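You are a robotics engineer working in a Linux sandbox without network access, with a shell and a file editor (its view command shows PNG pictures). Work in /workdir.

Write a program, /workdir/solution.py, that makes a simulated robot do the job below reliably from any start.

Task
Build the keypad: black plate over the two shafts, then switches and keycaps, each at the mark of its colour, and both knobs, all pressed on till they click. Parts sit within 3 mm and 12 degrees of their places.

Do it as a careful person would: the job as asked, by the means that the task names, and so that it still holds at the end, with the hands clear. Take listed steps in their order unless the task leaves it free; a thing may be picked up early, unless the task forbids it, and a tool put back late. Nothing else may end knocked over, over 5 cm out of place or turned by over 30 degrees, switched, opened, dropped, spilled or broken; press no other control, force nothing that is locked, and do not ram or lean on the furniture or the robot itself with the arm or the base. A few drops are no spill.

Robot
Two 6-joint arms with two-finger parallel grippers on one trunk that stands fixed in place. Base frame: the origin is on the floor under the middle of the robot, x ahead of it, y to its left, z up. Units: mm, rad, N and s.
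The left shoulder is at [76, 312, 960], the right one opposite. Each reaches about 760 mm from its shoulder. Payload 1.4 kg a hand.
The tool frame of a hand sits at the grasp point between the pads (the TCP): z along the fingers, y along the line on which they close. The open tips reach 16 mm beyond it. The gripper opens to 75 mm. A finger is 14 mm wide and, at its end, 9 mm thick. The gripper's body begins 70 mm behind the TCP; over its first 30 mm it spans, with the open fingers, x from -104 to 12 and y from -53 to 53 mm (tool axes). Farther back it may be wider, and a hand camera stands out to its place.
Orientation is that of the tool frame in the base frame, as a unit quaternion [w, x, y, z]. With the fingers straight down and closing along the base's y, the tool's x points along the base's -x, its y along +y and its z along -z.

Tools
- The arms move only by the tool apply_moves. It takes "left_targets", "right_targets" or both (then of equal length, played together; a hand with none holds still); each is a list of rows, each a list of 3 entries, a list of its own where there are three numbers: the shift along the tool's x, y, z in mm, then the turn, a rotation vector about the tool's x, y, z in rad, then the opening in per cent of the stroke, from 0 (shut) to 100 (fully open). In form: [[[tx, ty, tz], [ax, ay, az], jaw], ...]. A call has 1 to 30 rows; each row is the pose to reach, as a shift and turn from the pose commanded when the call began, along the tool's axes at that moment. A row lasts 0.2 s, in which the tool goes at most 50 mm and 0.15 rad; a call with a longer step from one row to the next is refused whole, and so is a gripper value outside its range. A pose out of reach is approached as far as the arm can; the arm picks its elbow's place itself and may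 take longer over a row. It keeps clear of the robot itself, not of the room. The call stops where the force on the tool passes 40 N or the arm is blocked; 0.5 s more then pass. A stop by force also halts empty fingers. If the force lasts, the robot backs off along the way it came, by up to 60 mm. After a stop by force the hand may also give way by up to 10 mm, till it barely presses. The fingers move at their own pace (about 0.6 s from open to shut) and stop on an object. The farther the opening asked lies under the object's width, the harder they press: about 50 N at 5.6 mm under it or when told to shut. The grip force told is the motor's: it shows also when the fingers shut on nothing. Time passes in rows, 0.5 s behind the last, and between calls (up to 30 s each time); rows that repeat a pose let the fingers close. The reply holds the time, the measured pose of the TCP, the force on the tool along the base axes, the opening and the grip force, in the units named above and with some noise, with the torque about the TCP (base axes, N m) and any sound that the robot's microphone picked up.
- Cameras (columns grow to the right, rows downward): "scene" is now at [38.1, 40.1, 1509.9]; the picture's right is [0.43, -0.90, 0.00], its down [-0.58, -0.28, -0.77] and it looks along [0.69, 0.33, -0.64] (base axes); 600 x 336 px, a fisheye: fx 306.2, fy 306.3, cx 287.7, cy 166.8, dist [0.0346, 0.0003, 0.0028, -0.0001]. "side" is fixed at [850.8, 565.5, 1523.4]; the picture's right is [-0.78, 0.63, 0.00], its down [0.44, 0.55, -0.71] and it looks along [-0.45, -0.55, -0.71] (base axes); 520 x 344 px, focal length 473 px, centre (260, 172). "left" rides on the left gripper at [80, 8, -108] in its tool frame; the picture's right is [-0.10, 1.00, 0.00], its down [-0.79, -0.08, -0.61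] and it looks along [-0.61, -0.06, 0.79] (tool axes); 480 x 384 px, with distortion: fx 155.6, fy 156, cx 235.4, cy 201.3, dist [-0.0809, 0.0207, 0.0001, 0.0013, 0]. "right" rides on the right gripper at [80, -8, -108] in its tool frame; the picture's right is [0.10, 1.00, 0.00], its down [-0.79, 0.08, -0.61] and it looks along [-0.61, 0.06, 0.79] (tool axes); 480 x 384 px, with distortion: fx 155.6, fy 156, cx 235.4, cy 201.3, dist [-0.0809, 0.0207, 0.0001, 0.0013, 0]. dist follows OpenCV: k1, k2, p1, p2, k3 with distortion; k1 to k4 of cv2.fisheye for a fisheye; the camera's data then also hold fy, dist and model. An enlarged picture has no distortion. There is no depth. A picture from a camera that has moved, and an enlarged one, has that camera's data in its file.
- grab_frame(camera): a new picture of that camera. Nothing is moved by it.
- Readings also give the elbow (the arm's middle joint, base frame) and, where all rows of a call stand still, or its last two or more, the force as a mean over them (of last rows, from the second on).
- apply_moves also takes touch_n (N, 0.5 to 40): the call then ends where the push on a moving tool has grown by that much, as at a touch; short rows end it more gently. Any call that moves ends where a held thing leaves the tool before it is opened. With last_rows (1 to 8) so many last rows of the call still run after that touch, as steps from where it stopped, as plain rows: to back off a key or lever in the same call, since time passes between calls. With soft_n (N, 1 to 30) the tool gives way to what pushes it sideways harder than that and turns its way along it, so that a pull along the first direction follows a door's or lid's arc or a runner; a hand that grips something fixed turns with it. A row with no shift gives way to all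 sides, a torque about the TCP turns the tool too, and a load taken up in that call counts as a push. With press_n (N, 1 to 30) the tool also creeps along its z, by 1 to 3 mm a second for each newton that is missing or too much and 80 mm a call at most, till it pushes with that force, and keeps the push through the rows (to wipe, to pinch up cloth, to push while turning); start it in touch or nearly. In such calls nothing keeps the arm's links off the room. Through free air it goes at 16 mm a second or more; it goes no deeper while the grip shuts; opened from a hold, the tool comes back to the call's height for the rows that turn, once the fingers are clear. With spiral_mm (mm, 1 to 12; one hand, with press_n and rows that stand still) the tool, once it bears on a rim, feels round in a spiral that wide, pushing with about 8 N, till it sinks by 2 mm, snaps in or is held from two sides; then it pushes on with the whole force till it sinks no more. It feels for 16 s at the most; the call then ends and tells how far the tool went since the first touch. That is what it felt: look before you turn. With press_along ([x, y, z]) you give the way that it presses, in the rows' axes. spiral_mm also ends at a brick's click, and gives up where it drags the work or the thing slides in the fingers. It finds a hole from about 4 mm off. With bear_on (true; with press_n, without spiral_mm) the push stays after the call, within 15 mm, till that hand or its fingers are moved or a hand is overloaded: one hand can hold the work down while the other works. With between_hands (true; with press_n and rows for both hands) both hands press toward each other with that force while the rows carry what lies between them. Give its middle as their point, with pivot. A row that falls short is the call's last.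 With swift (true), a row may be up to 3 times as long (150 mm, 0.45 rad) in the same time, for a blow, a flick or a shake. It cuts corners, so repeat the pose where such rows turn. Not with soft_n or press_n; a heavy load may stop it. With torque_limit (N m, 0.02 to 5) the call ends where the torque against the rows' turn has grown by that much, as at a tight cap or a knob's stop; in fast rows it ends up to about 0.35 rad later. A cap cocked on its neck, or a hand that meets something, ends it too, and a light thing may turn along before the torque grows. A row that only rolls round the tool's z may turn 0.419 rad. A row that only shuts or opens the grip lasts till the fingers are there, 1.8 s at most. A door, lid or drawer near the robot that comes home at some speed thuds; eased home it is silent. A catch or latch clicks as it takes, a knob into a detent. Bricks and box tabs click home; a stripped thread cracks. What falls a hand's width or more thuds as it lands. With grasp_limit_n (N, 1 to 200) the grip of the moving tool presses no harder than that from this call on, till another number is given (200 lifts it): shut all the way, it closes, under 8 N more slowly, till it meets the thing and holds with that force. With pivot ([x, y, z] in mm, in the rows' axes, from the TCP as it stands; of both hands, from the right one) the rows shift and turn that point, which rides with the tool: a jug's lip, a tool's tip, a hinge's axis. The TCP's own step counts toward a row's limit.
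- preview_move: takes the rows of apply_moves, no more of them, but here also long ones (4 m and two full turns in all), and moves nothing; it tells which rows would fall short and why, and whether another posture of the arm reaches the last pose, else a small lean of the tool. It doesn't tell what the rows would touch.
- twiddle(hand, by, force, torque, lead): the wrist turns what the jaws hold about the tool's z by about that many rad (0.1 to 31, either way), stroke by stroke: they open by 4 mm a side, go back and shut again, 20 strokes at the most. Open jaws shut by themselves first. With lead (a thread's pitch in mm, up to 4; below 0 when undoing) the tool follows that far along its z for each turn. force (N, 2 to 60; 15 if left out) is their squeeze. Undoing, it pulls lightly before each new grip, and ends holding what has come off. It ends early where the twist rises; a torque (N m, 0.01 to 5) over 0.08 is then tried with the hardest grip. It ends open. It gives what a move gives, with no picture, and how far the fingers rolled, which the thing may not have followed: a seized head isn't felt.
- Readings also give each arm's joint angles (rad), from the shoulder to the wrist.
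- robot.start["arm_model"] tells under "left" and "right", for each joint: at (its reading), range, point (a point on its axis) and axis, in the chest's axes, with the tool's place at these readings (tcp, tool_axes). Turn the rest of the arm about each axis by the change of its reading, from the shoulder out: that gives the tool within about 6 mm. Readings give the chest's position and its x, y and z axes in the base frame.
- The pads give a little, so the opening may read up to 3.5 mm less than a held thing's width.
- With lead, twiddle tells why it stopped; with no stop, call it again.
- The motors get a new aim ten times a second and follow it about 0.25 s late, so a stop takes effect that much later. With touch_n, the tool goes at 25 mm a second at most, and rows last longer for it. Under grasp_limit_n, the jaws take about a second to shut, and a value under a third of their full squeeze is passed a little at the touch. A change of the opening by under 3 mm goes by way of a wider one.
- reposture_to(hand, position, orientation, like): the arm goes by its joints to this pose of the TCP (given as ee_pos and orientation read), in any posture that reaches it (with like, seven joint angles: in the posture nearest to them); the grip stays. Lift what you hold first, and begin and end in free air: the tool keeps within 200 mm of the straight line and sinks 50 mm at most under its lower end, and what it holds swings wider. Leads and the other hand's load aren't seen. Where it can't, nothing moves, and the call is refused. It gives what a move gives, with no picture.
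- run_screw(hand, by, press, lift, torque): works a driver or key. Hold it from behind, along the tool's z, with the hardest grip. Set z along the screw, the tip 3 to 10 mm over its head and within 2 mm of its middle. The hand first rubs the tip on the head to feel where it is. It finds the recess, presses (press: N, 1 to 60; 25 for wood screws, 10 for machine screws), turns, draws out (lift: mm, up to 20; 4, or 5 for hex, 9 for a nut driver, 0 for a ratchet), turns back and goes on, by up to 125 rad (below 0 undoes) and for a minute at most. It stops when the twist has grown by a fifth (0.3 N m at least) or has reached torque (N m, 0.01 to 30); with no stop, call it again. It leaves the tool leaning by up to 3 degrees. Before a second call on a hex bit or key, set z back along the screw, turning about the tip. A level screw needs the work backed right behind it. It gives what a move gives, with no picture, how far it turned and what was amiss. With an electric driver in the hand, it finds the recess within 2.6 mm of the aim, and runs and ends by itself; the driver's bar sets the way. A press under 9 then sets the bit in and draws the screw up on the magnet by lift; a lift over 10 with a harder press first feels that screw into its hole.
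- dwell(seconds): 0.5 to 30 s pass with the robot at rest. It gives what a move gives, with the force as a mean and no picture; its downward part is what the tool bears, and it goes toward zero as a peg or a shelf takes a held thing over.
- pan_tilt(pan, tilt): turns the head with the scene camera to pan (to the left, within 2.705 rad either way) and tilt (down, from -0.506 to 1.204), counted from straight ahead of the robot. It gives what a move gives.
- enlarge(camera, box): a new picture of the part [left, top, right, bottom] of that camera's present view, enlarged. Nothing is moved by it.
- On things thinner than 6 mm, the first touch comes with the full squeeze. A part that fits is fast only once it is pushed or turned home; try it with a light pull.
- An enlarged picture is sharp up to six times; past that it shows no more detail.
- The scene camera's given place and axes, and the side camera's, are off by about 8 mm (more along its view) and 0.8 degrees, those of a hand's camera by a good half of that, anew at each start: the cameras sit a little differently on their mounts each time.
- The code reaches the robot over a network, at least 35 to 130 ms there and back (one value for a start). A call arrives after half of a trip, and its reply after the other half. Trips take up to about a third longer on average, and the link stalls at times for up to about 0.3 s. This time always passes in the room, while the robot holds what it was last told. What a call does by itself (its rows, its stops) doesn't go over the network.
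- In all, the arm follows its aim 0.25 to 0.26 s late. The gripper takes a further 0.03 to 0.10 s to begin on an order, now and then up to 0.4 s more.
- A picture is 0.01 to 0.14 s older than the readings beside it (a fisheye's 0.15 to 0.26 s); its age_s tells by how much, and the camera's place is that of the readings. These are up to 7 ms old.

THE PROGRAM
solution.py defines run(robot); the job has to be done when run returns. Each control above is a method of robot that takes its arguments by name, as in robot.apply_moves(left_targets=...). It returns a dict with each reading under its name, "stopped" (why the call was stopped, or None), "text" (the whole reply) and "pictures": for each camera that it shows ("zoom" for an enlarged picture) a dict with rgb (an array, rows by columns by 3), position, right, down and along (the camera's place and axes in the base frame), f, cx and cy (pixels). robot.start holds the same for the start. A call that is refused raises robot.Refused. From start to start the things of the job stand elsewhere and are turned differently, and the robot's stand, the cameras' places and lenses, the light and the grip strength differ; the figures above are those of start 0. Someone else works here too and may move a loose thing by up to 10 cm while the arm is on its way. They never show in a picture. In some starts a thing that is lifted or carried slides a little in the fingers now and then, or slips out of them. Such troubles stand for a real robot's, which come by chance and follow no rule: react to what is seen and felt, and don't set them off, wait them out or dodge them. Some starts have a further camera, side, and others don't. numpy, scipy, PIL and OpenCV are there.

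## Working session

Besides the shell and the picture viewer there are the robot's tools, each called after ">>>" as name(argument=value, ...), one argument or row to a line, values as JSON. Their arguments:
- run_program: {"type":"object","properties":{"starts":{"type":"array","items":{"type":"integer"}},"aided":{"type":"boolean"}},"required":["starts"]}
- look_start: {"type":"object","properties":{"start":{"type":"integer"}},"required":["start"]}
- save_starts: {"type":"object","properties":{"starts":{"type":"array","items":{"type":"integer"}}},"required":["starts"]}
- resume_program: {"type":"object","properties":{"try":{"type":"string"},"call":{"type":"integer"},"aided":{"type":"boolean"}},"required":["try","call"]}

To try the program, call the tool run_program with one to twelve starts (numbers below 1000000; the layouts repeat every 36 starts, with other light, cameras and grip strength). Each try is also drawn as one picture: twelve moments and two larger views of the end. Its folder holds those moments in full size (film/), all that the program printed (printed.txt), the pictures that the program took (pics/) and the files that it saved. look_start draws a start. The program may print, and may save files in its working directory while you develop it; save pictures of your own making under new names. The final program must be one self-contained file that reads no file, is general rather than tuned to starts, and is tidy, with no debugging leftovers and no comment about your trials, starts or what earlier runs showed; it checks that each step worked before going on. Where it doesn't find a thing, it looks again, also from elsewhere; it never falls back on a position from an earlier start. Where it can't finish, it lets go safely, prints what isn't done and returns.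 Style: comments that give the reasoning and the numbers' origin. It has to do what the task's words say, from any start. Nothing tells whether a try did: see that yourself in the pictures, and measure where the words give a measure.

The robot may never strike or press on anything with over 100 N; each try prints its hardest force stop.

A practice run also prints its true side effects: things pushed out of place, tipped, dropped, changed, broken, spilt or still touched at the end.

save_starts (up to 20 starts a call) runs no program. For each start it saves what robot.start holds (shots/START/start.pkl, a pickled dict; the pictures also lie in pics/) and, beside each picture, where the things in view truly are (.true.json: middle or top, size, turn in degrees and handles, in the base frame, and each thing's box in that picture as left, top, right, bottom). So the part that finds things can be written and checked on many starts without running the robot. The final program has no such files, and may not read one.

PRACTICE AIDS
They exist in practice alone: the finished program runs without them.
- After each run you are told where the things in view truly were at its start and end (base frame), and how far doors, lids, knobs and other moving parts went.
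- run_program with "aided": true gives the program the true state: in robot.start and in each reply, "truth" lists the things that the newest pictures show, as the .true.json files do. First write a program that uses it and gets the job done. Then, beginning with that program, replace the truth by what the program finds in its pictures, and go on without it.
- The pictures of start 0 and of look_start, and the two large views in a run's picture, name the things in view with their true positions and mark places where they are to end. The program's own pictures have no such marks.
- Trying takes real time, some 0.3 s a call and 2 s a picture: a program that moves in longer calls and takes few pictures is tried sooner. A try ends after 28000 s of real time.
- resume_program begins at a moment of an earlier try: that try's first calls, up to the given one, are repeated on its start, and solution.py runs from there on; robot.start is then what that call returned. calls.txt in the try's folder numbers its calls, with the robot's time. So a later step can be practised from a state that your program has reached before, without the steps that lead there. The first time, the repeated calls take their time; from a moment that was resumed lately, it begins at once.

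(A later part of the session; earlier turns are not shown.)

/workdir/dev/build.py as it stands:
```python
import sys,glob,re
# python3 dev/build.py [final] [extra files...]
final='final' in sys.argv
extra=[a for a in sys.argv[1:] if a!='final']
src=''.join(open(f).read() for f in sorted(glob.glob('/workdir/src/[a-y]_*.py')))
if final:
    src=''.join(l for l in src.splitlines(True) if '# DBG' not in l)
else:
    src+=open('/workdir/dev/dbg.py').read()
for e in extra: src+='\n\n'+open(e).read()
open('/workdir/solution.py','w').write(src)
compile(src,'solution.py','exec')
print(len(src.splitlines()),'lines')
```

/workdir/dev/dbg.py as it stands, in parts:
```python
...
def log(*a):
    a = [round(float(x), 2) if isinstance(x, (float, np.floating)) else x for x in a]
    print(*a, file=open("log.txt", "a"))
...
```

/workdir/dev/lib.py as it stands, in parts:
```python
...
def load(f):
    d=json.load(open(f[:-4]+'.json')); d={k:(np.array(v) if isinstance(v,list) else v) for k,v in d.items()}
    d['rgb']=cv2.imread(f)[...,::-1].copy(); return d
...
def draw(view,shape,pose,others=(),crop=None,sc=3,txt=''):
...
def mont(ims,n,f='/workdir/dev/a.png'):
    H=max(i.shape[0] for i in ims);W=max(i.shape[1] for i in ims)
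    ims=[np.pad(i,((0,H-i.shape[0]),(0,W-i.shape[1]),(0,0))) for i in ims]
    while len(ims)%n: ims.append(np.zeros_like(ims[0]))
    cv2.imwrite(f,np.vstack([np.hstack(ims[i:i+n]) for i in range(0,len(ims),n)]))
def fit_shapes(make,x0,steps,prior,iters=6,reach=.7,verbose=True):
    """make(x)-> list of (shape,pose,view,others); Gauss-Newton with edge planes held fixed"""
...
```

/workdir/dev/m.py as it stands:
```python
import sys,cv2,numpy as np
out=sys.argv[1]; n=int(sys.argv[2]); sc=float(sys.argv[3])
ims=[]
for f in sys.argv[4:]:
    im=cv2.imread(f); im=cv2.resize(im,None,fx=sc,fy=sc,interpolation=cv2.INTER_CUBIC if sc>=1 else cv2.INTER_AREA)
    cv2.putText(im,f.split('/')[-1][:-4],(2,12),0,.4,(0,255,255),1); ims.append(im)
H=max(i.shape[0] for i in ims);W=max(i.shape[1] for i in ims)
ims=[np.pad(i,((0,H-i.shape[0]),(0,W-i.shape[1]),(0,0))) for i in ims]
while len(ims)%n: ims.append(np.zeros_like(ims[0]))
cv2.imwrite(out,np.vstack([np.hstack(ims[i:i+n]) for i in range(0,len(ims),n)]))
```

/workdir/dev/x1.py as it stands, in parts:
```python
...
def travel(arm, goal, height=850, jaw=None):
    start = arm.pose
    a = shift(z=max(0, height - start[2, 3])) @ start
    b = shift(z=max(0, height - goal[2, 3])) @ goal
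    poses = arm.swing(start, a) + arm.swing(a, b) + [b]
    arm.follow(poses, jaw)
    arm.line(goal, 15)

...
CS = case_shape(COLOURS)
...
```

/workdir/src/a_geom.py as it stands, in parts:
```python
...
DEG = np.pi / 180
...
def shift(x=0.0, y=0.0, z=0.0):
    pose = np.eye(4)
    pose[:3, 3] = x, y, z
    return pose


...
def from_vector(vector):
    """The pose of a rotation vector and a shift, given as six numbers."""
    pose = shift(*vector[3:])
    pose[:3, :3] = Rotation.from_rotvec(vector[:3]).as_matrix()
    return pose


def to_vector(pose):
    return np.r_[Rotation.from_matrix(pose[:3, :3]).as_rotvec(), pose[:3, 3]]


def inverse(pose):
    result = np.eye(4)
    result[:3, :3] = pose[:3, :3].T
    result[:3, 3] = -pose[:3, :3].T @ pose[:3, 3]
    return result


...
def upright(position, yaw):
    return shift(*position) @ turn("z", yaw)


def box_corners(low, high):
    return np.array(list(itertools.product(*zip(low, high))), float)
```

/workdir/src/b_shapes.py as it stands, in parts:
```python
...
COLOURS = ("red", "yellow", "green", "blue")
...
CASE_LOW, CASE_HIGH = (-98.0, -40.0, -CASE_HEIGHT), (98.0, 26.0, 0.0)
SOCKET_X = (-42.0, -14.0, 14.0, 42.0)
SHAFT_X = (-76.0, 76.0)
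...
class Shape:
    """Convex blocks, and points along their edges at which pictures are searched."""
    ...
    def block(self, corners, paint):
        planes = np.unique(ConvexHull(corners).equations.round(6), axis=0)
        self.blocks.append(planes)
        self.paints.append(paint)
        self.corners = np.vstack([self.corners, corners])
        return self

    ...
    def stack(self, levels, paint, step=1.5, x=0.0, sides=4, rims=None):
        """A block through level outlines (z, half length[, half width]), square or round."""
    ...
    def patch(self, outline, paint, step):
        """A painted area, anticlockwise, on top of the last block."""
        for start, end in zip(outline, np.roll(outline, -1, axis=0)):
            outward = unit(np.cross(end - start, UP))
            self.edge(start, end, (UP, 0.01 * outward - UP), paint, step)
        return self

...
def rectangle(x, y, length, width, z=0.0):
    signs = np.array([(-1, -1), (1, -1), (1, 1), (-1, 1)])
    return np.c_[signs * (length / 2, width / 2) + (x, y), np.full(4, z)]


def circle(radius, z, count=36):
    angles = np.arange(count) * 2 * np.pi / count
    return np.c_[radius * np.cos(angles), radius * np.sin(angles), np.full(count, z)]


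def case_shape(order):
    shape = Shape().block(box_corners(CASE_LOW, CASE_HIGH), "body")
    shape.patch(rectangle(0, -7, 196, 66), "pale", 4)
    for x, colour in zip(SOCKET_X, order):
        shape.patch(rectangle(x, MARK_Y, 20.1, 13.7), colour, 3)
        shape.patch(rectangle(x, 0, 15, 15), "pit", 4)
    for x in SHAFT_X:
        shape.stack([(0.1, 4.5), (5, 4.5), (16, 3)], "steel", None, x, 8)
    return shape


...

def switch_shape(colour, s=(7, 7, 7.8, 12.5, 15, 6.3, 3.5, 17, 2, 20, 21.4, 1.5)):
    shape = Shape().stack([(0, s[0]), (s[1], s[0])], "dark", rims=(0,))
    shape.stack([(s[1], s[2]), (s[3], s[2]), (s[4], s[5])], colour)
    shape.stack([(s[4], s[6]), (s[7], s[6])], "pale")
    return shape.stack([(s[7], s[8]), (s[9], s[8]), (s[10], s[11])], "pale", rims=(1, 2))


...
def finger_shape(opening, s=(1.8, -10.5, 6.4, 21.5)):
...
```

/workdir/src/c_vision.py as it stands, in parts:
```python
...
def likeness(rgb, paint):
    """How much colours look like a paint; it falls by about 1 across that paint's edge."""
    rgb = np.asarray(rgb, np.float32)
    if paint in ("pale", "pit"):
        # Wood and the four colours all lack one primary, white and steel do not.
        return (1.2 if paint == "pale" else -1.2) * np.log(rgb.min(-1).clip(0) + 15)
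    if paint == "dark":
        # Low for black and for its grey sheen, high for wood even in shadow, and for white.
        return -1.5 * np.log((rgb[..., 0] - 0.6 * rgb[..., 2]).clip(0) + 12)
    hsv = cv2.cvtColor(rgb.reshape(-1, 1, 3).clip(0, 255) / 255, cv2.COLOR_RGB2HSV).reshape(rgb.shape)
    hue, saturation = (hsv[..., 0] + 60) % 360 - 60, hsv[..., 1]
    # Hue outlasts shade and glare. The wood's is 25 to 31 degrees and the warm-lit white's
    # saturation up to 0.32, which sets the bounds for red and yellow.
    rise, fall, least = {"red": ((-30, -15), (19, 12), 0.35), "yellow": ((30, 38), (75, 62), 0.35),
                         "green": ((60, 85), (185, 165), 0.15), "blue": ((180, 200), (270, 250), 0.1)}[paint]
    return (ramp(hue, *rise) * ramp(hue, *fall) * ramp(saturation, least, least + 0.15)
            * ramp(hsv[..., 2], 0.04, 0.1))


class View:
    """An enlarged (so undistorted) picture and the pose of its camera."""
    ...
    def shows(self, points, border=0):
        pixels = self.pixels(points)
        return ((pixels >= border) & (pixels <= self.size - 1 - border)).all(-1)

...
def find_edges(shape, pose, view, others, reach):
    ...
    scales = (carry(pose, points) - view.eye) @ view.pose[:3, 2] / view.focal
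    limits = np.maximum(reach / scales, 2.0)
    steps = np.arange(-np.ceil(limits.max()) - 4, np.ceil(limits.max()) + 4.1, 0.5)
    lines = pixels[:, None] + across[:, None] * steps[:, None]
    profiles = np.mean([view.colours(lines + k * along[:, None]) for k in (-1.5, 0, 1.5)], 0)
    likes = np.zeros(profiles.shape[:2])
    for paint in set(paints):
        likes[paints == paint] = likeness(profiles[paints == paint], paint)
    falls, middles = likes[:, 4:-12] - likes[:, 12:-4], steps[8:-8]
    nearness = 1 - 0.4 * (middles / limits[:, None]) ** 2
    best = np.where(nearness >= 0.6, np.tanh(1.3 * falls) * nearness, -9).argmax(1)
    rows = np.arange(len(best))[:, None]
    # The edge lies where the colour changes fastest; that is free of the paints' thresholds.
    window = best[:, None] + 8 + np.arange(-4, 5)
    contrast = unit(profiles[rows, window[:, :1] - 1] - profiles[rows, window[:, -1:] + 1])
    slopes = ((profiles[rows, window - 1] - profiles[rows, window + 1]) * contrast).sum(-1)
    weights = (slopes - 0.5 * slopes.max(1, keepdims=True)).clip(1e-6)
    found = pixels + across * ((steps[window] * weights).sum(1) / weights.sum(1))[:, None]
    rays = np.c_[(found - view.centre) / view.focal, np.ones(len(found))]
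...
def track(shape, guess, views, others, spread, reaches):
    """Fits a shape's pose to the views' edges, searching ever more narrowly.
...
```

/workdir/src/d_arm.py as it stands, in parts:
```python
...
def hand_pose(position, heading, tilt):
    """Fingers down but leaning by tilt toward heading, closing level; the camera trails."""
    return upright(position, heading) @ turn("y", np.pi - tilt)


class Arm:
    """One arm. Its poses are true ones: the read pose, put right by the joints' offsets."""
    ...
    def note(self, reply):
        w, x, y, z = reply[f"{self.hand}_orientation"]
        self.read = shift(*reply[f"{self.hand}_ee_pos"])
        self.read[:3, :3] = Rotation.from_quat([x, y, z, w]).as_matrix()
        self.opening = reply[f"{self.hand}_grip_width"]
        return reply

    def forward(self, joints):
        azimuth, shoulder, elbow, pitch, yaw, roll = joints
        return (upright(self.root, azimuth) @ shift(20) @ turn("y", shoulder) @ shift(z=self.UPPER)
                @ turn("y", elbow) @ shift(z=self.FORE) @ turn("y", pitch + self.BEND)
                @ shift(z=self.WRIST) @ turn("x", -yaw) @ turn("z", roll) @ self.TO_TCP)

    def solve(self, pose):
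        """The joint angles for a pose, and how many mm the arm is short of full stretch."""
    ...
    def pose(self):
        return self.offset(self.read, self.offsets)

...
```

```bash
cd /workdir/runs/011_start3 && python3 ../../dev/m.py ../../dev/a.png 3 0.55 fit_013.jpg fit_019.jpg fit_021.jpg fit_026.jpg fit_034.jpg fit_038.jpg fit_046.jpg fit_050.jpg fit_058.jpg fit_060.jpg fit_068.jpg fit_070.jpg; grep "^see case" log.txt | cut -c1-130
```

```text
see case [428.7   65.02 779.99] [ -0.29   0.34 -86.99] moved [ 0.77 -2.33 -0.35] [-0.41  0.04  0.05] 0.99 11
see case [428.19  64.01 779.75] [ -0.66   0.57 -87.09] moved [ 0.99 -0.56 -0.24] [-0.38 -0.07 -0.11] 1.0 12
see case [426.72  62.32 778.65] [ -0.81   0.5  -87.23] moved [ 1.61 -1.54 -1.12] [-0.06 -0.14 -0.14] 0.95 13
see case [425.31  64.75 783.76] [  5.26  -5.42 -87.24] moved [-2.48 -1.37  5.1 ] [ 7.69 -0.09 -0.13] 0.5 19
see case [424.19  65.85 784.34] [  6.93  -6.91 -86.93] moved [-1.14 -0.99  0.71] [2.03 0.08 0.22] 0.5 20
see case [423.51  66.07 784.12] [  7.46  -7.36 -86.85] moved [-0.26 -0.69 -0.11] [0.64 0.04 0.06] 0.48 21
see case [420.39  64.5  781.97] [  7.26  -6.58 -86.84] moved [ 1.4  -3.51 -1.6 ] [-0.62  0.39  0.  ] 0.33 23
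see case [419.84  64.63 781.08] [  7.44  -6.97 -86.87] moved [-0.15 -0.68 -0.8 ] [ 0.36 -0.15 -0.03] 0.46 25
see case [427.85  62.8  780.53] [  5.82  -5.37 -87.  ] moved [ 2.24  7.71 -1.81] [-2.06  0.04 -0.06] 0.85 31
see case [428.76  63.82 781.7 ] [  3.82  -3.59 -86.92] moved [-0.98  1.1   1.04] [-2.42 -0.08  0.16] 0.96 32
see case [428.53  63.8  781.87] [  2.98  -2.86 -87.01] moved [ 0.01 -0.21  0.18] [-1.01 -0.05 -0.07] 0.99 33
see case [428.85  64.45 779.39] [  2.26  -2.19 -86.86] moved [-0.63  0.18 -2.5 ] [-0.89 -0.    0.17] 0.99 35
see case [428.89  64.36 777.86] [  1.77  -1.7  -86.94] moved [ 0.09 -0.04 -1.53] [-0.63  0.02 -0.08] 1.0 37
see case [431.02  67.1  779.08] [ -0.09   0.12 -86.98] moved [-2.63  2.32  1.13] [-2.36  0.04 -0.03] 1.0 43
see case [430.82  67.17 779.27] [ -0.19   0.24 -87.  ] moved [-0.08 -0.2   0.19] [-0.14  0.01 -0.02] 1.0 44
see case [430.9   67.01 779.63] [ -0.1    0.21 -87.02] moved [0.16 0.07 0.36] [ 0.08  0.03 -0.02] 0.99 45
see case [431.15  67.41 777.57] [ -0.01   0.31 -86.96] moved [-0.38  0.27 -2.05] [-0.    0.13  0.06] 1.0 47
see case [431.08  67.27 776.32] [  0.     0.34 -87.11] moved [ 0.13 -0.07 -1.25] [-0.01  0.03 -0.15] 1.0 49
see case [431.91  67.44 779.4 ] [ -0.02   0.22 -86.93] moved [-0.14  0.82  3.09] [ 0.06 -0.09  0.18] 1.0 55
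see case [431.39  66.42 779.89] [ -0.02   0.13 -87.1 ] moved [ 1.   -0.58  0.48] [ 0.06 -0.06 -0.17] 1.0 56
see case [430.95  65.98 779.65] [  0.     0.13 -87.19] moved [ 0.41 -0.46 -0.24] [ 0.01  0.02 -0.09] 1.0 57
see case [431.46  66.5  779.86] [  0.     0.09 -87.12] moved [-0.49  0.53  0.21] [ 0.03 -0.03  0.08] 0.99 59
see case [432.65  64.4  781.71] [ -0.02  -0.17 -86.87] moved [2.15 1.09 1.86] [ 0.15 -0.18  0.25] 0.95 65
see case [432.49  63.8  781.75] [ -0.05  -0.27 -86.98] moved [ 0.6  -0.19  0.04] [ 0.04 -0.09 -0.12] 0.95 66
see case [432.61  63.75 781.93] [ -0.03  -0.35 -87.01] moved [0.06 0.12 0.18] [ 0.06 -0.05 -0.02] 0.95 67
see case [430.16  62.93 780.74] [ -0.14   0.53 -87.09] moved [ 0.68 -2.5  -1.19] [-0.62  0.51 -0.08] 0.98 69
```

View /workdir/dev/a.png

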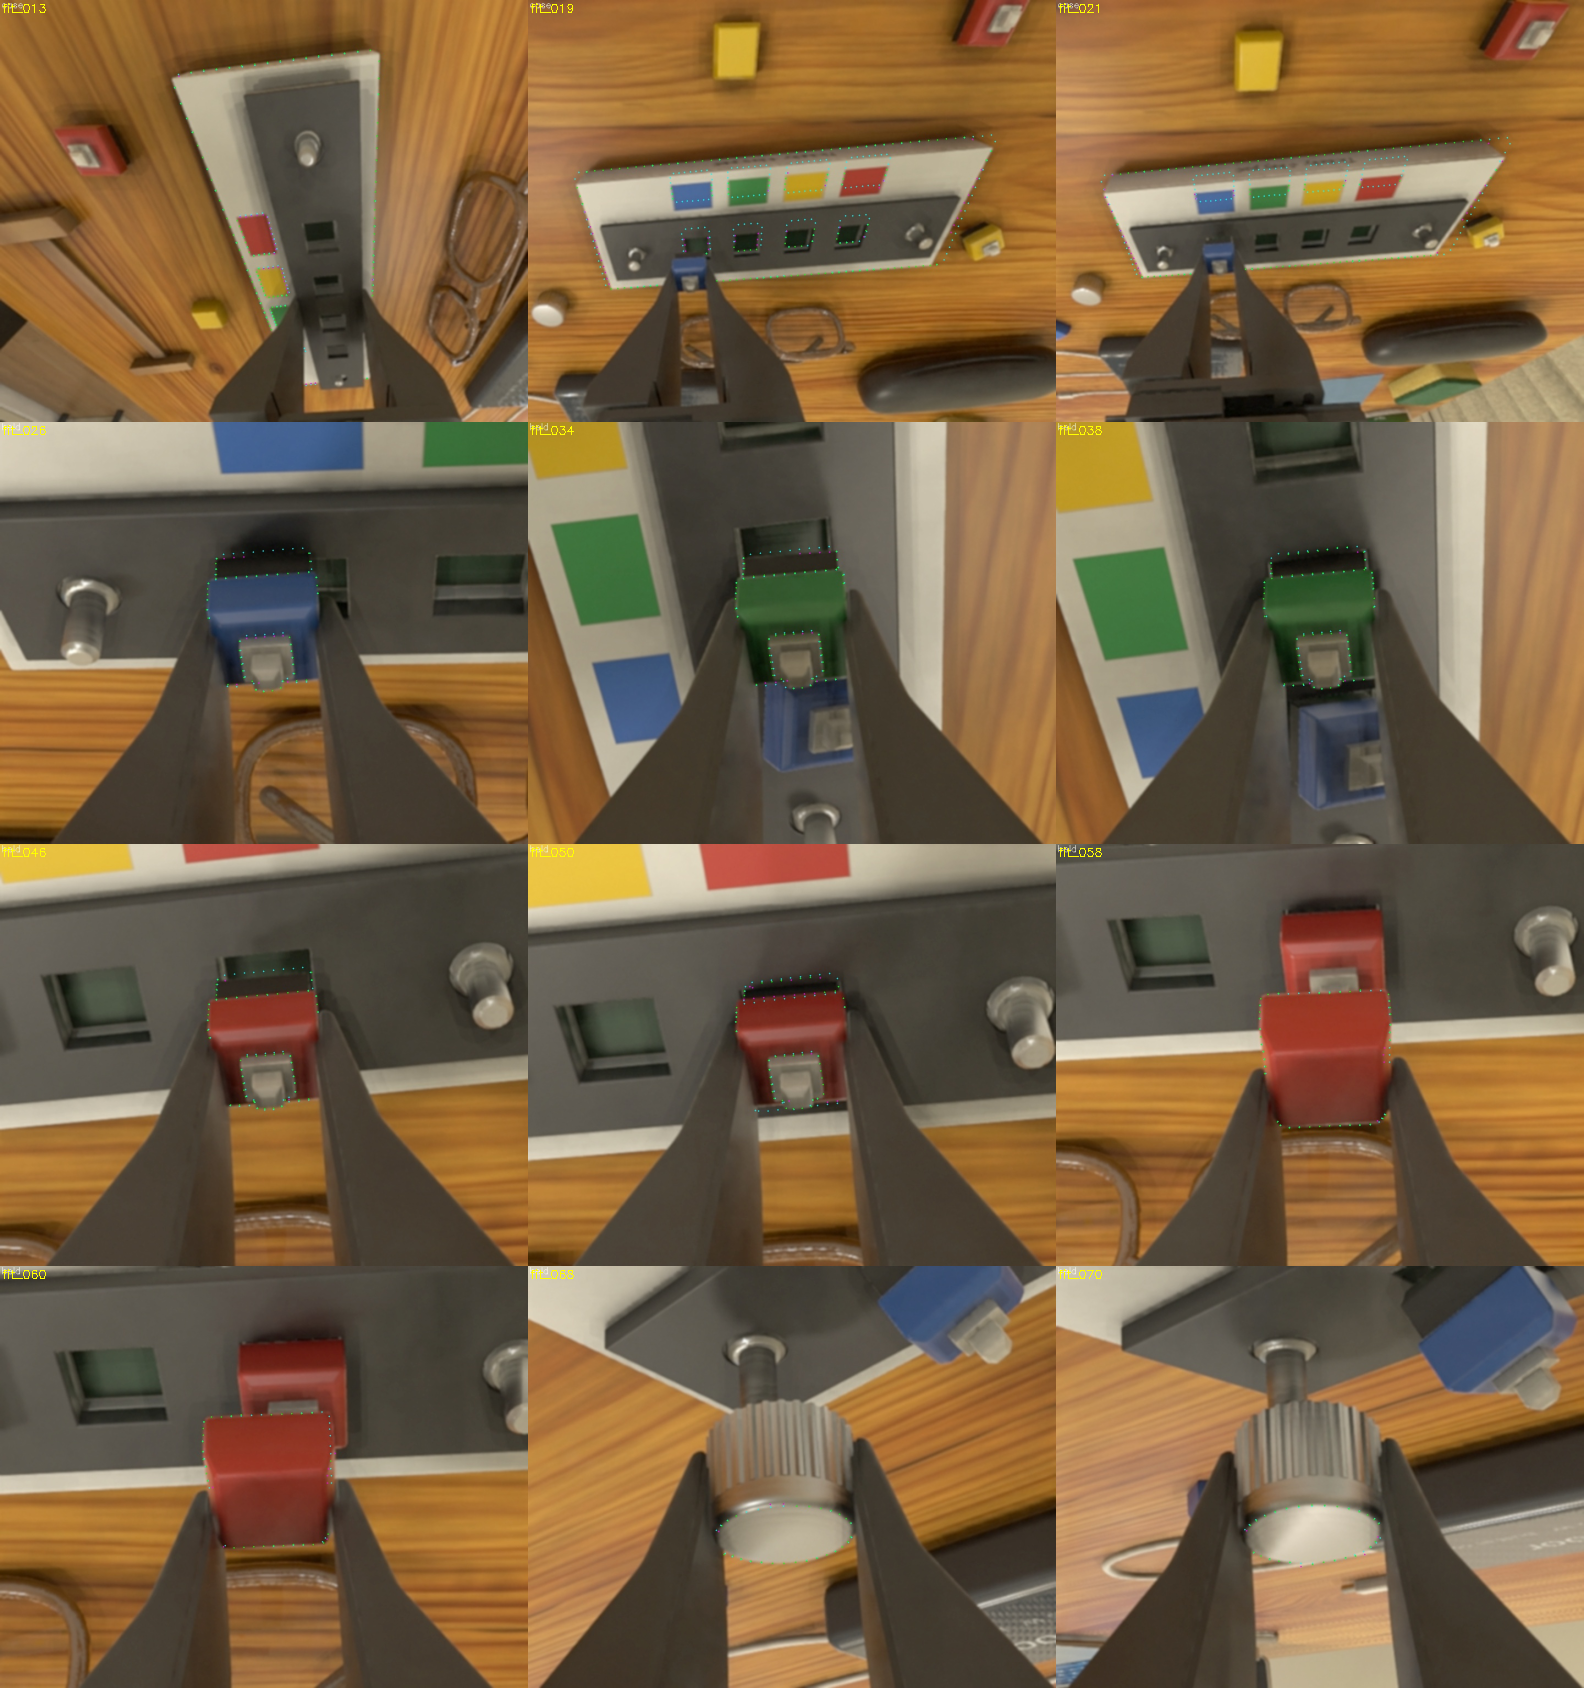

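```bash
cd /workdir && cat > dev/x3.py <<'EOF'
def run(robot):
    L = Arm(robot, "left"); R = Arm(robot, "right")
    travel(R, hand_pose([200, -530, 1050], -60 * DEG, 10 * DEG))
    travel(L, hand_pose([450, 100, 850], 0, 15 * DEG))
    q = L.solve(L.read)[0]; D = []
    def step(dq, rows=1):
        nonlocal q
        s = to_vector(inverse(L.forward(q)) @ L.forward(q + dq)); q = q + dq
        r = L.note(robot.apply_moves(left_targets=[[s[3:].tolist(), s[:3].tolist(), 100]] * rows))
        D.append((r["clock"], q.copy(), L.solve(L.read)[0], r["left_joint angles"], r["left_ee_pos"], r["left_wrist_force"]))
    for k in range(6): step(np.zeros(6))
    for j in range(6):
        d = np.eye(6)[j] * (.002 if j < 3 else .004)
        for sg, n in ((1, 9), (0, 3), (-1, 14), (0, 3), (1, 9)):
            for k in range(n): step(sg * d)
    pickle.dump(D, open("steps.pkl", "wb"))
EOF
python3 dev/build.py dev/x1.py dev/x3.py; python3 -c "import matplotlib; print(matplotlib.__version__)"
```

```text
715 linesTraceback (most recent call last):
  File "<string>", line 1, in <module>
    import matplotlib; print(matplotlib.__version__)
    ^^^^^^^^^^^^^^^^^
ModuleNotFoundError: No module named 'matplotlib'
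```

>>> run_program(
  starts=[3],
)

```text
start 3: the program ran to its end; ended at 213 s after 238 calls; force stops 0; side effects: none; picture: runs/012_start3/film.png
truly, at the start (base frame, mm): keypad case middle [427.0, 67.0, 778.0], turned -87.0 degrees; black switch plate middle [291.0, 51.0, 774.0], turned -85.0 degrees; red key switch middle [344.0, 142.0, 771.0], turned 88.0 degrees; yellow key switch middle [445.0, 199.0, 771.0], turned 40.0 degrees; green key switch middle [319.0, 275.0, 771.0], turned 121.0 degrees; blue key switch middle [285.0, 204.0, 771.0], turned 35.0 degrees; red keycap middle [322.0, -87.0, 765.0], turned -130.0 degrees; yellow keycap middle [352.0, 43.0, 765.0], turned -90.0 degrees; green keycap middle [374.0, -137.0, 765.0], turned 15.0 degrees; blue keycap middle [555.0, -138.0, 765.0], turned -58.0 degrees; silver knob middle [492.0, -80.0, 768.0], turned 106.0 degrees; silver knob middle [409.0, -199.0, 768.0], turned 9.0 degrees; plate rest middle [291.0, 51.0, 766.0], turned -85.0 degrees; folded glasses middle [528.0, 70.0, 781.0], turned -86.0 degrees; glasses case middle [580.0, 250.0, 780.0], turned -80.0 degrees; power bank middle [615.0, -30.0, 772.0], turned -90.0 degrees
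truly, at the end (base frame, mm): keypad case middle [427.0, 67.0, 778.0], turned -87.0 degrees; black switch plate middle [291.0, 51.0, 774.0], turned -85.0 degrees; red key switch middle [344.0, 142.0, 771.0], turned 88.0 degrees; yellow key switch middle [445.0, 199.0, 771.0], turned 40.0 degrees; green key switch middle [319.0, 275.0, 771.0], turned 121.0 degrees; blue key switch middle [285.0, 204.0, 771.0], turned 35.0 degrees; red keycap middle [322.0, -87.0, 765.0], turned -130.0 degrees; yellow keycap middle [352.0, 43.0, 765.0], turned -90.0 degrees; green keycap middle [374.0, -137.0, 765.0], turned 15.0 degrees; blue keycap middle [555.0, -138.0, 765.0], turned -58.0 degrees; silver knob middle [492.0, -80.0, 768.0], turned 106.0 degrees; silver knob middle [409.0, -199.0, 768.0], turned 9.0 degrees; folded glasses middle [528.0, 70.0, 781.0], turned -86.0 degrees; plate rest middle [291.0, 51.0, 766.0], turned -85.0 degrees; glasses case middle [580.0, 250.0, 780.0], turned -80.0 degrees; power bank middle [615.0, -30.0, 772.0], turned -90.0 degrees
```

```bash
cd /workdir/dev && cat > plot.py <<'EOF'
import numpy as np,cv2
def plot(series,w=1400,h=200,txt=''):
    im=np.full((h,w,3),255,np.uint8); lo=min(np.min(s) for s in series); hi=max(np.max(s) for s in series); hi=max(hi,lo+1e-9)
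    for s,c in zip(series,[(0,0,0),(0,0,255),(255,0,0),(0,160,0),(255,0,255),(0,160,200)]):
        p=np.c_[np.linspace(5,w-5,len(s)),h-8-(np.array(s)-lo)/(hi-lo)*(h-24)].astype(np.int32); cv2.polylines(im,[p],False,c,1)
        for u in p: cv2.circle(im,tuple(u.tolist()),1,c,-1)
    cv2.putText(im,f'{txt} {lo:.2f}..{hi:.2f}',(5,12),0,.45,(0,0,0),1); im[-1]=128; return im
EOF
python3 - <<'EOF'
import pickle,numpy as np,cv2,glob
from plot import plot
D=pickle.load(open(sorted(glob.glob('../runs/012*/steps.pkl'))[0],'rb'))
C=np.array([d[1] for d in D]);M=np.array([d[2] for d in D]);J=np.array([d[3] for d in D]); J=np.c_[-J[:,0],J[:,1],J[:,3]-.2402,J[:,4],J[:,5]-np.pi/2,-J[:,6]]
cv2.imwrite('a.png',np.vstack([plot([1e3*(C[:,j]-C[0,j]),1e3*(M[:,j]-C[0,j]),1e3*(J[:,j]-C[0,j])],txt=f'joint {j} mrad') for j in range(6)]))
EOF
```

```text
(no output)
```

View /workdir/dev/a.png

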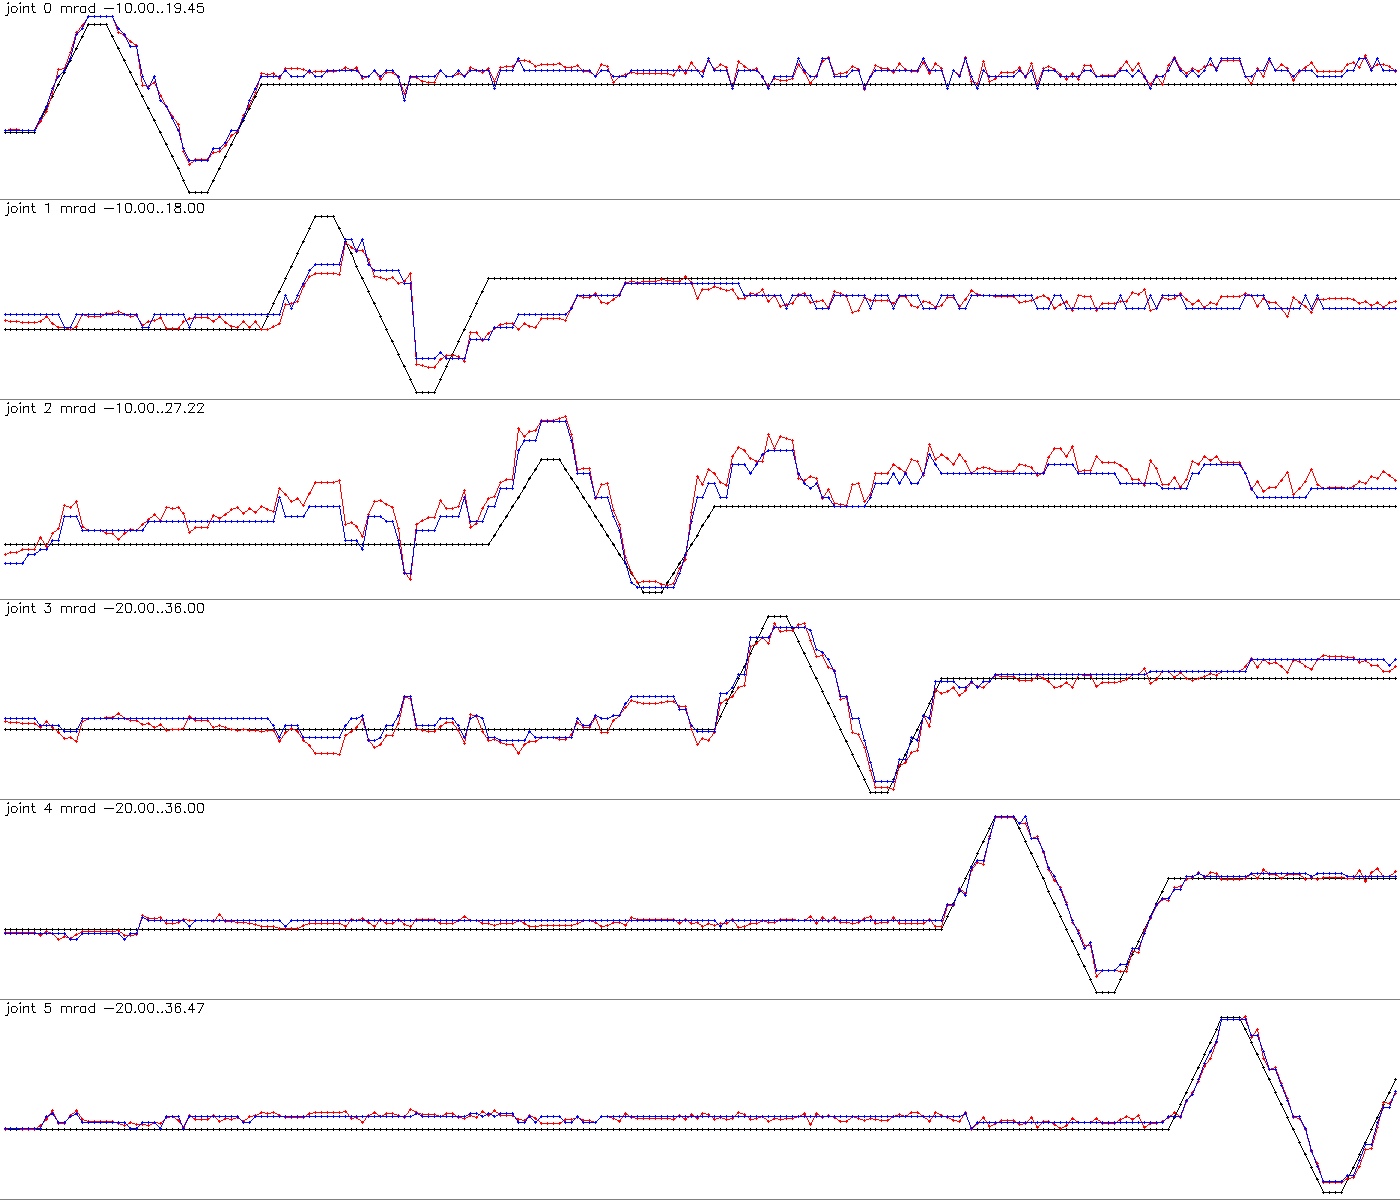

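```bash
cd /workdir && python3 - <<'EOF'
s=open('src/c_vision.py').read()
s=s.replace('''    if paint in ("pale", "pit"):
        # Wood and the four colours all lack one primary, white and steel do not.
        return (1.2 if paint == "pale" else -1.2) * np.log(rgb.min(-1).clip(0) + 15)
''','''    if paint == "any":
        return 2 * np.log(rgb.mean(-1).clip(0) + 15)
    if paint == "pale":
        # Wood and the four colours all lack one primary, white and steel do not.
        return 1.2 * np.log(rgb.min(-1).clip(0) + 15)
''')
s=s.replace('''    falls, middles = likes[:, 4:-12] - likes[:, 12:-4], steps[8:-8]
''','''    falls, middles = likes[:, 4:-12] - likes[:, 12:-4], steps[8:-8]
    falls[paints == "any"] = abs(falls[paints == "any"])
''')
open('src/c_vision.py','w').write(s)
s=open('src/b_shapes.py').read()
i=s.index('def case_shape'); j=s.index('def switch_shape')
s=s[:i]+'''def case_shape(order, s=(196, 66, -7, -28.9, 20.1, 13.7, 15), marks_only=False):
    shape = Shape().block(box_corners(CASE_LOW, CASE_HIGH), "body")
    for x, colour in zip(SOCKET_X, order):
        shape.patch(rectangle(x, s[3], s[4], s[5]), colour, 3)
    if not marks_only:
        shape.patch(rectangle(0, s[2], s[0], s[1]), "pale", 4)
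        for x in SOCKET_X:
            shape.patch(rectangle(x, 0, s[6], s[6]), "any", 4)
    for x in SHAFT_X:
        shape.stack([(0.1, 4.5), (4.5, 4.5), (16, 3)], "steel", None, x, 8)
    return shape


def plate_shape(s=(92, 18, 4, 15)):
    # Its sides mirror what is near, so only the top's rims count.
    shape = Shape().stack([(0, s[0], s[1]), (s[2], s[0], s[1])], "dark", 3, rims=(1,))
    for x in SOCKET_X:
        shape.patch(rectangle(x, 0, s[3], s[3], s[2]), "any", 2)
    return shape


'''+s[j:]
open('src/b_shapes.py','w').write(s)
EOF
cd dev && cat > t11.py <<'EOF'
from lib import *
case,D,mount=pickle.load(open('../runs/011_start3/views.pkl','rb'))
def mk(t):
    v=View.__new__(View); v.rgb=t[0].astype(np.float32); v.focal,v.centre,v.pose=t[1:]; v.size=np.array([480,384]); v.eye=v.pose[:3,3]; return v
D=[[mk(t) for t in vs] for vs in D]
CM=case_shape(COLOURS,marks_only=True); CS=case_shape(COLOURS); PS=plate_shape()
R=switch_shape('red'); G=switch_shape('green'); B=Shape().block(box_corners((-15,-15,4),(15,15,22)),'x'); 
ims=[]; out=[]
for vs in D:
    F=(finger_shape(75),vs[0].pose@inverse(mount))
    T,q=track(CM,case,[vs[0]],[F],[.02,.02,.03,6,6,4],(10,6,3))
    O=lambda T:[F,(PS,T),(R,T@shift(-42,0,-3)),(G,T@shift(14,0,-2)),(B,T@shift(-14,0,0)),(B,T@shift(14,-32,0))]
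    T,q=track(CS,T,vs,O(T),[.02,.02,.03,6,6,4],(2.5,1.2,.6))
    o=O(T); P,qp=track(PS,T,vs,o[:1]+o[2:],[.001,.001,.01,1,1,.1],(1.5,1,.6))
    Rr,qr=track(R,o[2][1],vs[1:4],o[:1]+o[3:],[.001,.001,.05,2,2,2],(2,1,.6))
    Gg,qg=track(G,o[3][1],vs[1:4],o[:1]+o[4:],[.001,.001,.05,2,2,2],(2,1,.6))
    print(np.round([q,qp,qr,qg],2),to_vector(inverse(case)@T)*[57,57,57,1,1,1],(inverse(T)@P)[:3,3],(inverse(T)@Rr)[:3,3],(inverse(T)@Gg)[:3,3])
    ims.append(draw(vs[0],CS,T,O(T),sc=1.1)); out.append((T,F))
    if len(out) in(2,7): ims+=[draw(vs[1],PS,P,o[:1]+o[2:],sc=1.1),draw(vs[1],R,Rr,o[:1]+o[3:],sc=1.1)]
mont(ims[:12],3); pickle.dump([o[0] for o in out],open('t11.pkl','wb'))
EOF
python3 t11.py
```

```text
[1.   0.99 0.84 0.9 ] [ 0.11 -0.32  0.04 -4.54  0.31 -1.54] [-0.16 -0.43 -0.15] [-41.94  -0.25  -1.26] [13.54 -0.87  0.68]
[1.   0.95 0.78 0.96] [ 0.29 -0.32 -0.15 -2.79  1.18 -0.5 ] [-0.13 -0.43 -0.2 ] [-41.85  -0.95  -0.98] [13.58 -1.09  0.13]
[0.99 0.92 0.68 0.96] [ 0.36 -0.32  0.05 -2.57  2.22  0.79] [-0.17 -0.39 -0.27] [-41.96  -0.73  -1.99] [13.82 -0.72 -1.01]
[1.   1.   0.86 0.93] [ 0.26 -0.35  0.13 -4.85  2.88 -0.09] [-0.14 -0.46 -0.14] [-41.85  -0.44  -1.14] [13.67 -0.72  0.14]
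[0.98 0.92 0.81 0.54] [ 0.34 -0.16 -0.07 -0.74  0.91 -0.03] [-0.2  -0.5  -0.17] [-42.18  -0.93  -1.27] [14.95  1.27 -2.41]
[1.   0.91 0.95 0.79] [ 0.61 -0.05 -0.21 -0.07 -1.25 -0.3 ] [-0.33 -0.35 -0.13] [-42.2    0.02  -1.12] [13.95  0.04 -1.14]
[0.99 0.88 0.79 0.87] [ 1.92 -0.17  0.1  -0.23 -1.28  1.2 ] [-0.85 -0.13 -0.31] [-42.46   0.35  -1.88] [12.39  0.21 -0.66]
[1.   0.92 1.   0.99] [ 1.12  0.12 -0.22 -0.06 -1.91  0.67] [-0.41 -0.23 -0.14] [-42.15   0.09  -1.9 ] [13.77 -0.17 -0.87]
[0.95 0.94 0.79 0.73] [ 1.36 -0.11 -0.04 -2.12 -2.58  0.15] [-0.42 -0.1  -0.25] [-42.54   0.59  -0.8 ] [13.25 -0.23 -0.77]
[1.   0.99 0.82 0.9 ] [ 0.33 -0.45  0.08 -5.94  1.49 -1.35] [-0.13 -0.47 -0.18] [-41.54  -0.86  -0.64] [13.73 -0.53 -0.08]
[1.   0.93 0.83 0.81] [ 0.28 -0.62 -0.25 -6.05  0.12 -0.26] [-0.28 -0.49 -0.21] [-41.06  -0.51  -1.26] [14.06 -0.75  0.08]
[0.99 0.85 0.66 0.62] [ 0.09 -0.1   0.36 -1.63  1.6   1.42] [-0.46 -0.77 -0.05] [-41.77  -0.14  -2.42] [14.41 -0.   -1.88]
```

View /workdir/dev/a.png

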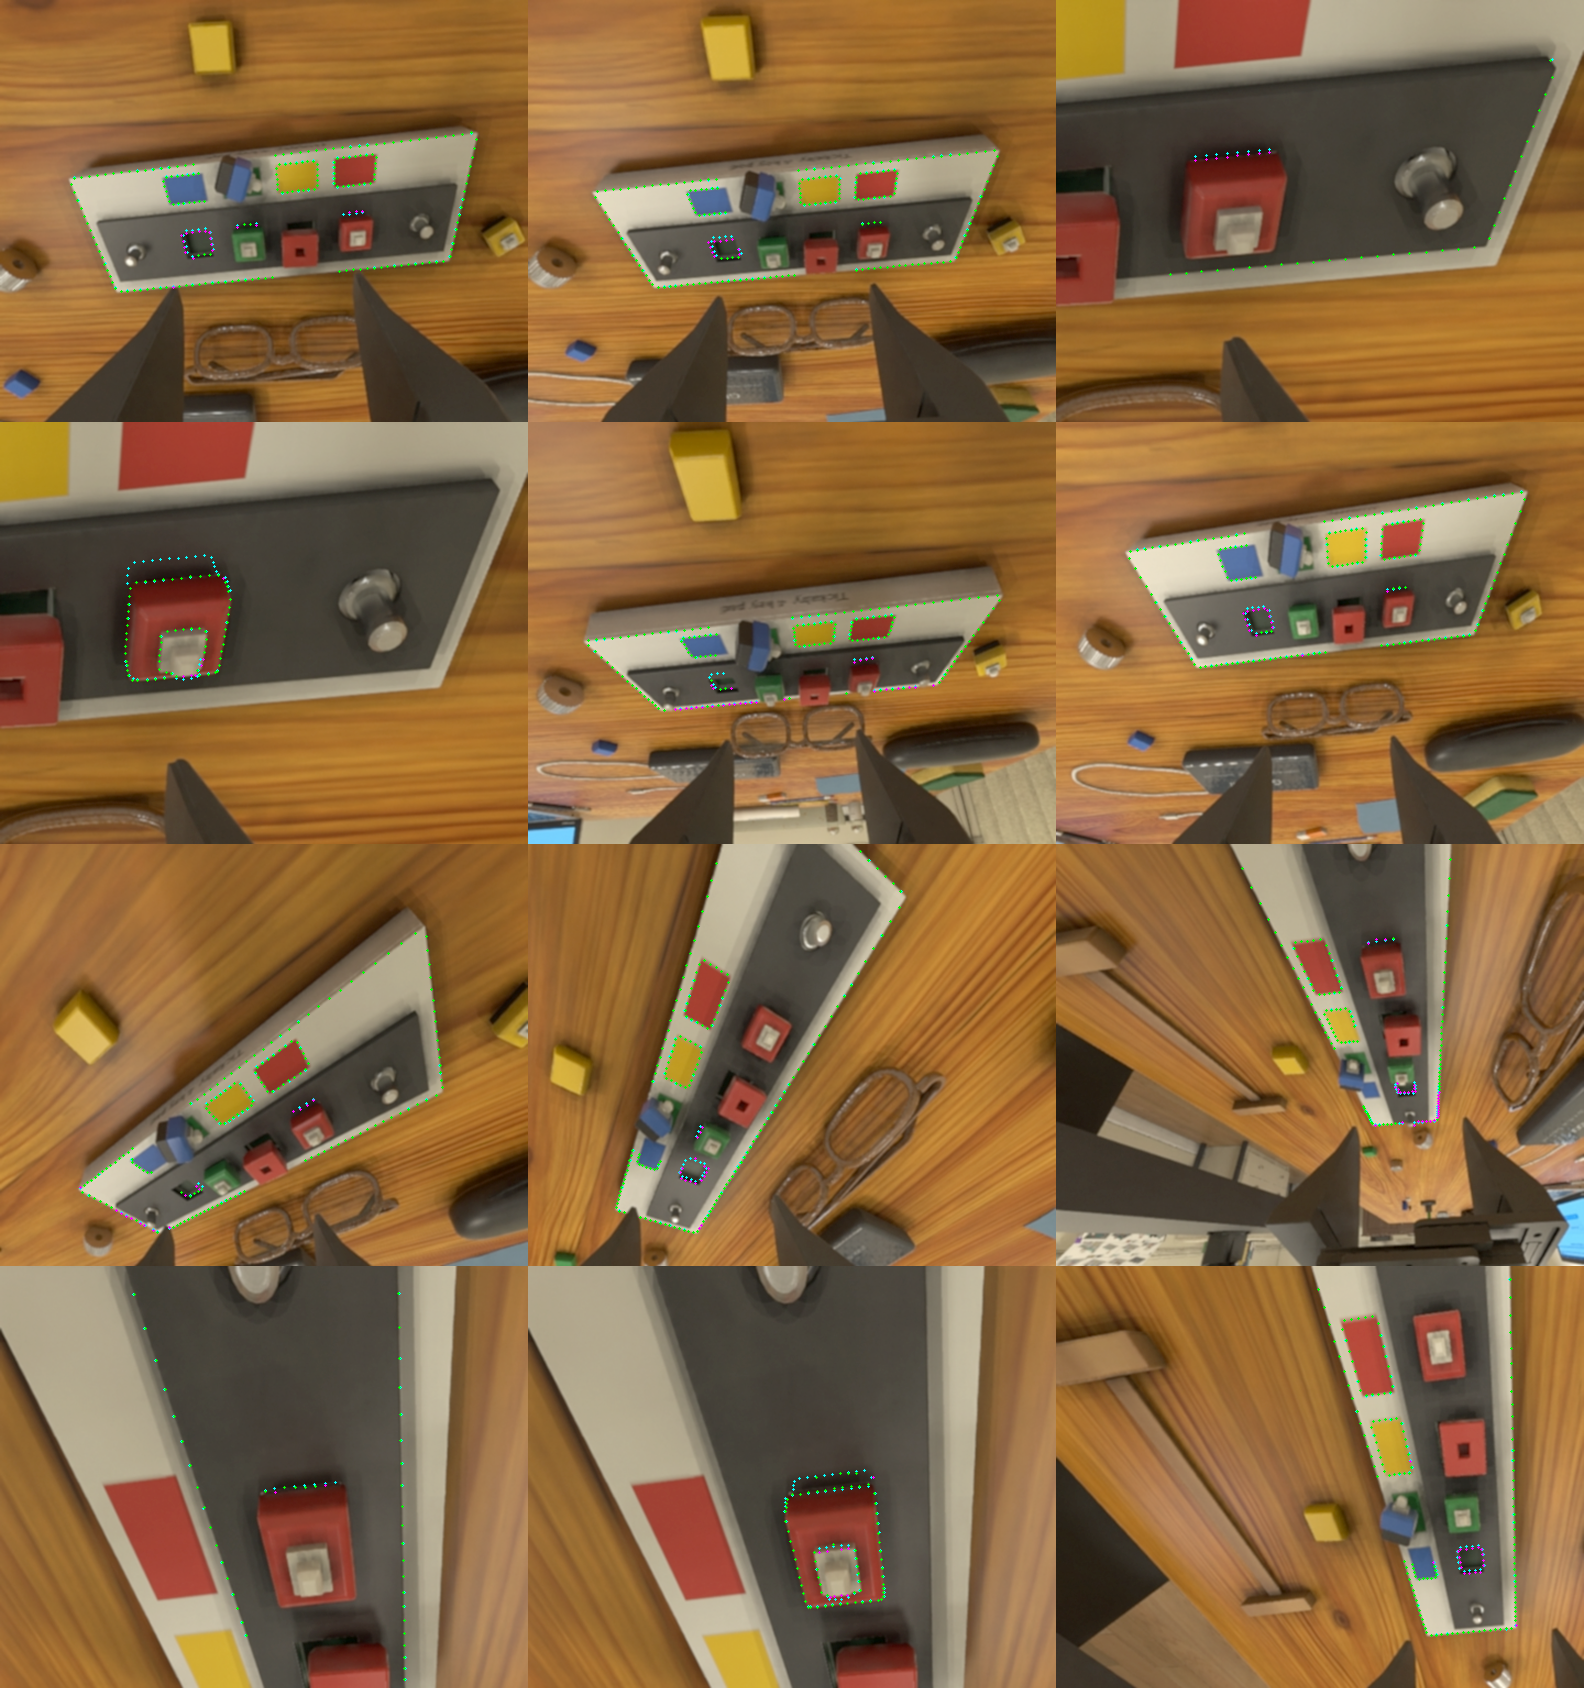

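```bash
cd /workdir/dev && cat > t12.py <<'EOF'
exec(open('t11.py').read().split('ims=[]')[0])
TS=pickle.load(open('t11.pkl','rb'))
CAP=Shape().block(box_corners((-11,-11,4),(11,11,18)),'x')
c0=[66,-7,-28.9,20.1,13.7,0]; p0=[92,18,4,15,-.2,-.4,0]; s0=[7,7.8,12.5,15,6.3,3.5,17,2,20,21.4,1.5]; r0=[-42,-.4,13.7,-.5,-1.5,0,0]
x0=np.r_[c0,p0,s0,r0,np.zeros(6*len(D))]
pr=np.r_[[1,1,1,1,1,.3],[.5,.5,.1,1,1,1,.01],[.01,.5,1,1,1,1,1,.5,1,1,.5],[1,1,1,1,2,.05,.05],np.tile([.02,.02,.02,2,2,2],len(D))]
st=np.full(len(x0),1e-4)
import functools
@functools.lru_cache(64)
def cs(a): 
    sh=case_shape(COLOURS,(196,*a[:5],15)); 
    sh.samples=[((p+[0,0,a[5]]) if pa in COLOURS else p,t,n1,n2,pa,o) for p,t,n1,n2,pa,o in sh.samples if pa!='any']; return sh
ps=functools.lru_cache(64)(lambda a:plate_shape(a))
@functools.lru_cache(64)
def ss(c,a):
    sh=switch_shape(c,(7,*a)); sh.samples=[s for s in sh.samples if s[4]!='dark']; return sh
FS=finger_shape(75)
def make(x):
    C=cs(tuple(x[:6])); P=ps(tuple(x[6:10])); R=ss('red',tuple(x[13:24])); G=ss('green',tuple(x[13:24])); r=x[24:31]; items=[]
    for k,vs in enumerate(D):
        T=TS[k]@from_vector(x[31+6*k:37+6*k]); F=(FS,vs[0].pose@inverse(mount))
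        o=[F,(P,T@upright([x[10],x[11],0],x[12])),(R,T@upright([r[0],r[1],-2.5],r[5])),(G,T@upright([r[2],r[3],r[4]],r[6])),(CAP,T@shift(-14,3,0)),(B,T@shift(14,-32,0))]
        for i,v in enumerate(vs):
            items.append((C,T,v,o)); items.append((P,o[1][1],v,o[:1]+o[2:]))
            if i in(1,2): items.append((R,o[2][1],v,o[:1]+o[3:]))
            if i in(2,3): items.append((G,o[3][1],v,o[:1]+o[2:3]+o[4:]))
    return items
x,sd=fit_shapes(make,x0,st,pr,iters=7,reach=.9)
for n,a,b in(('case',0,6),('plate',6,13),('switch',13,24),('seat',24,31)): print(n,x[a:b],sd[a:b])
for k in range(len(D)): print(to_vector(inverse(case)@TS[k]@from_vector(x[31+6*k:37+6*k]))*[57,57,57,1,1,1])
it=make(x); ims=[draw(v,sh,T,o,crop=150,sc=3) for sh,T,v,o in it if len(sh.blocks)==4 and v.shows(T[:3,3],30)]
mont(ims[:25],5)
EOF
time python3 t12.py
```

```text
0 0.143 0.7
1 0.096 0.9
2 0.087 0.93
3 0.086 0.93
4 0.086 0.93
5 0.085 0.93
6 0.085 0.93
case [ 66.03  -7.05 -29.07  19.88  13.32   0.28] [0.02 0.35 0.35 0.02 0.01 0.02]
plate [91.84 17.86  3.66 14.8  -0.22 -0.36 -0.  ] [0.02 0.01 0.02 0.02 0.01 0.35 0.  ]
switch [ 6.99  7.72 13.77 15.42  6.34  3.54 17.34  2.22 20.02 21.24  1.46] [0.01 0.01 0.04 0.05 0.06 0.01 0.06 0.04 0.1  0.14 0.13]
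seat [-42.03  -0.11  13.65  -0.34  -1.4   -0.    -0.02] [0.01 0.35 0.02 0.35 0.03 0.   0.  ]
[ 0.09 -0.27  0.06 -4.53  0.38 -1.37]
[ 0.31 -0.28 -0.12 -2.76  1.19 -0.4 ]
[ 0.42 -0.28  0.06 -2.54  2.21  0.81]
[ 0.32 -0.26  0.16 -4.79  2.95  0.04]
[ 0.43 -0.17 -0.08 -0.77  0.96 -0.  ]
[ 0.36 -0.05 -0.18 -0.22 -1.11 -0.12]
[ 0.76 -0.25  0.05 -0.45 -1.04  0.75]
[ 0.74  0.05 -0.23 -0.11 -1.76  0.61]
[ 1.11 -0.24 -0.   -2.18 -2.63 -0.26]
[ 0.33 -0.39  0.1  -5.89  1.53 -1.28]
[ 0.34 -0.52 -0.21 -5.95  0.23 -0.35]
[ 0.38 -0.2   0.27 -1.4   1.88  1.15]
real	0m39.474s
user	0m34.505s
sys	0m5.780s
```

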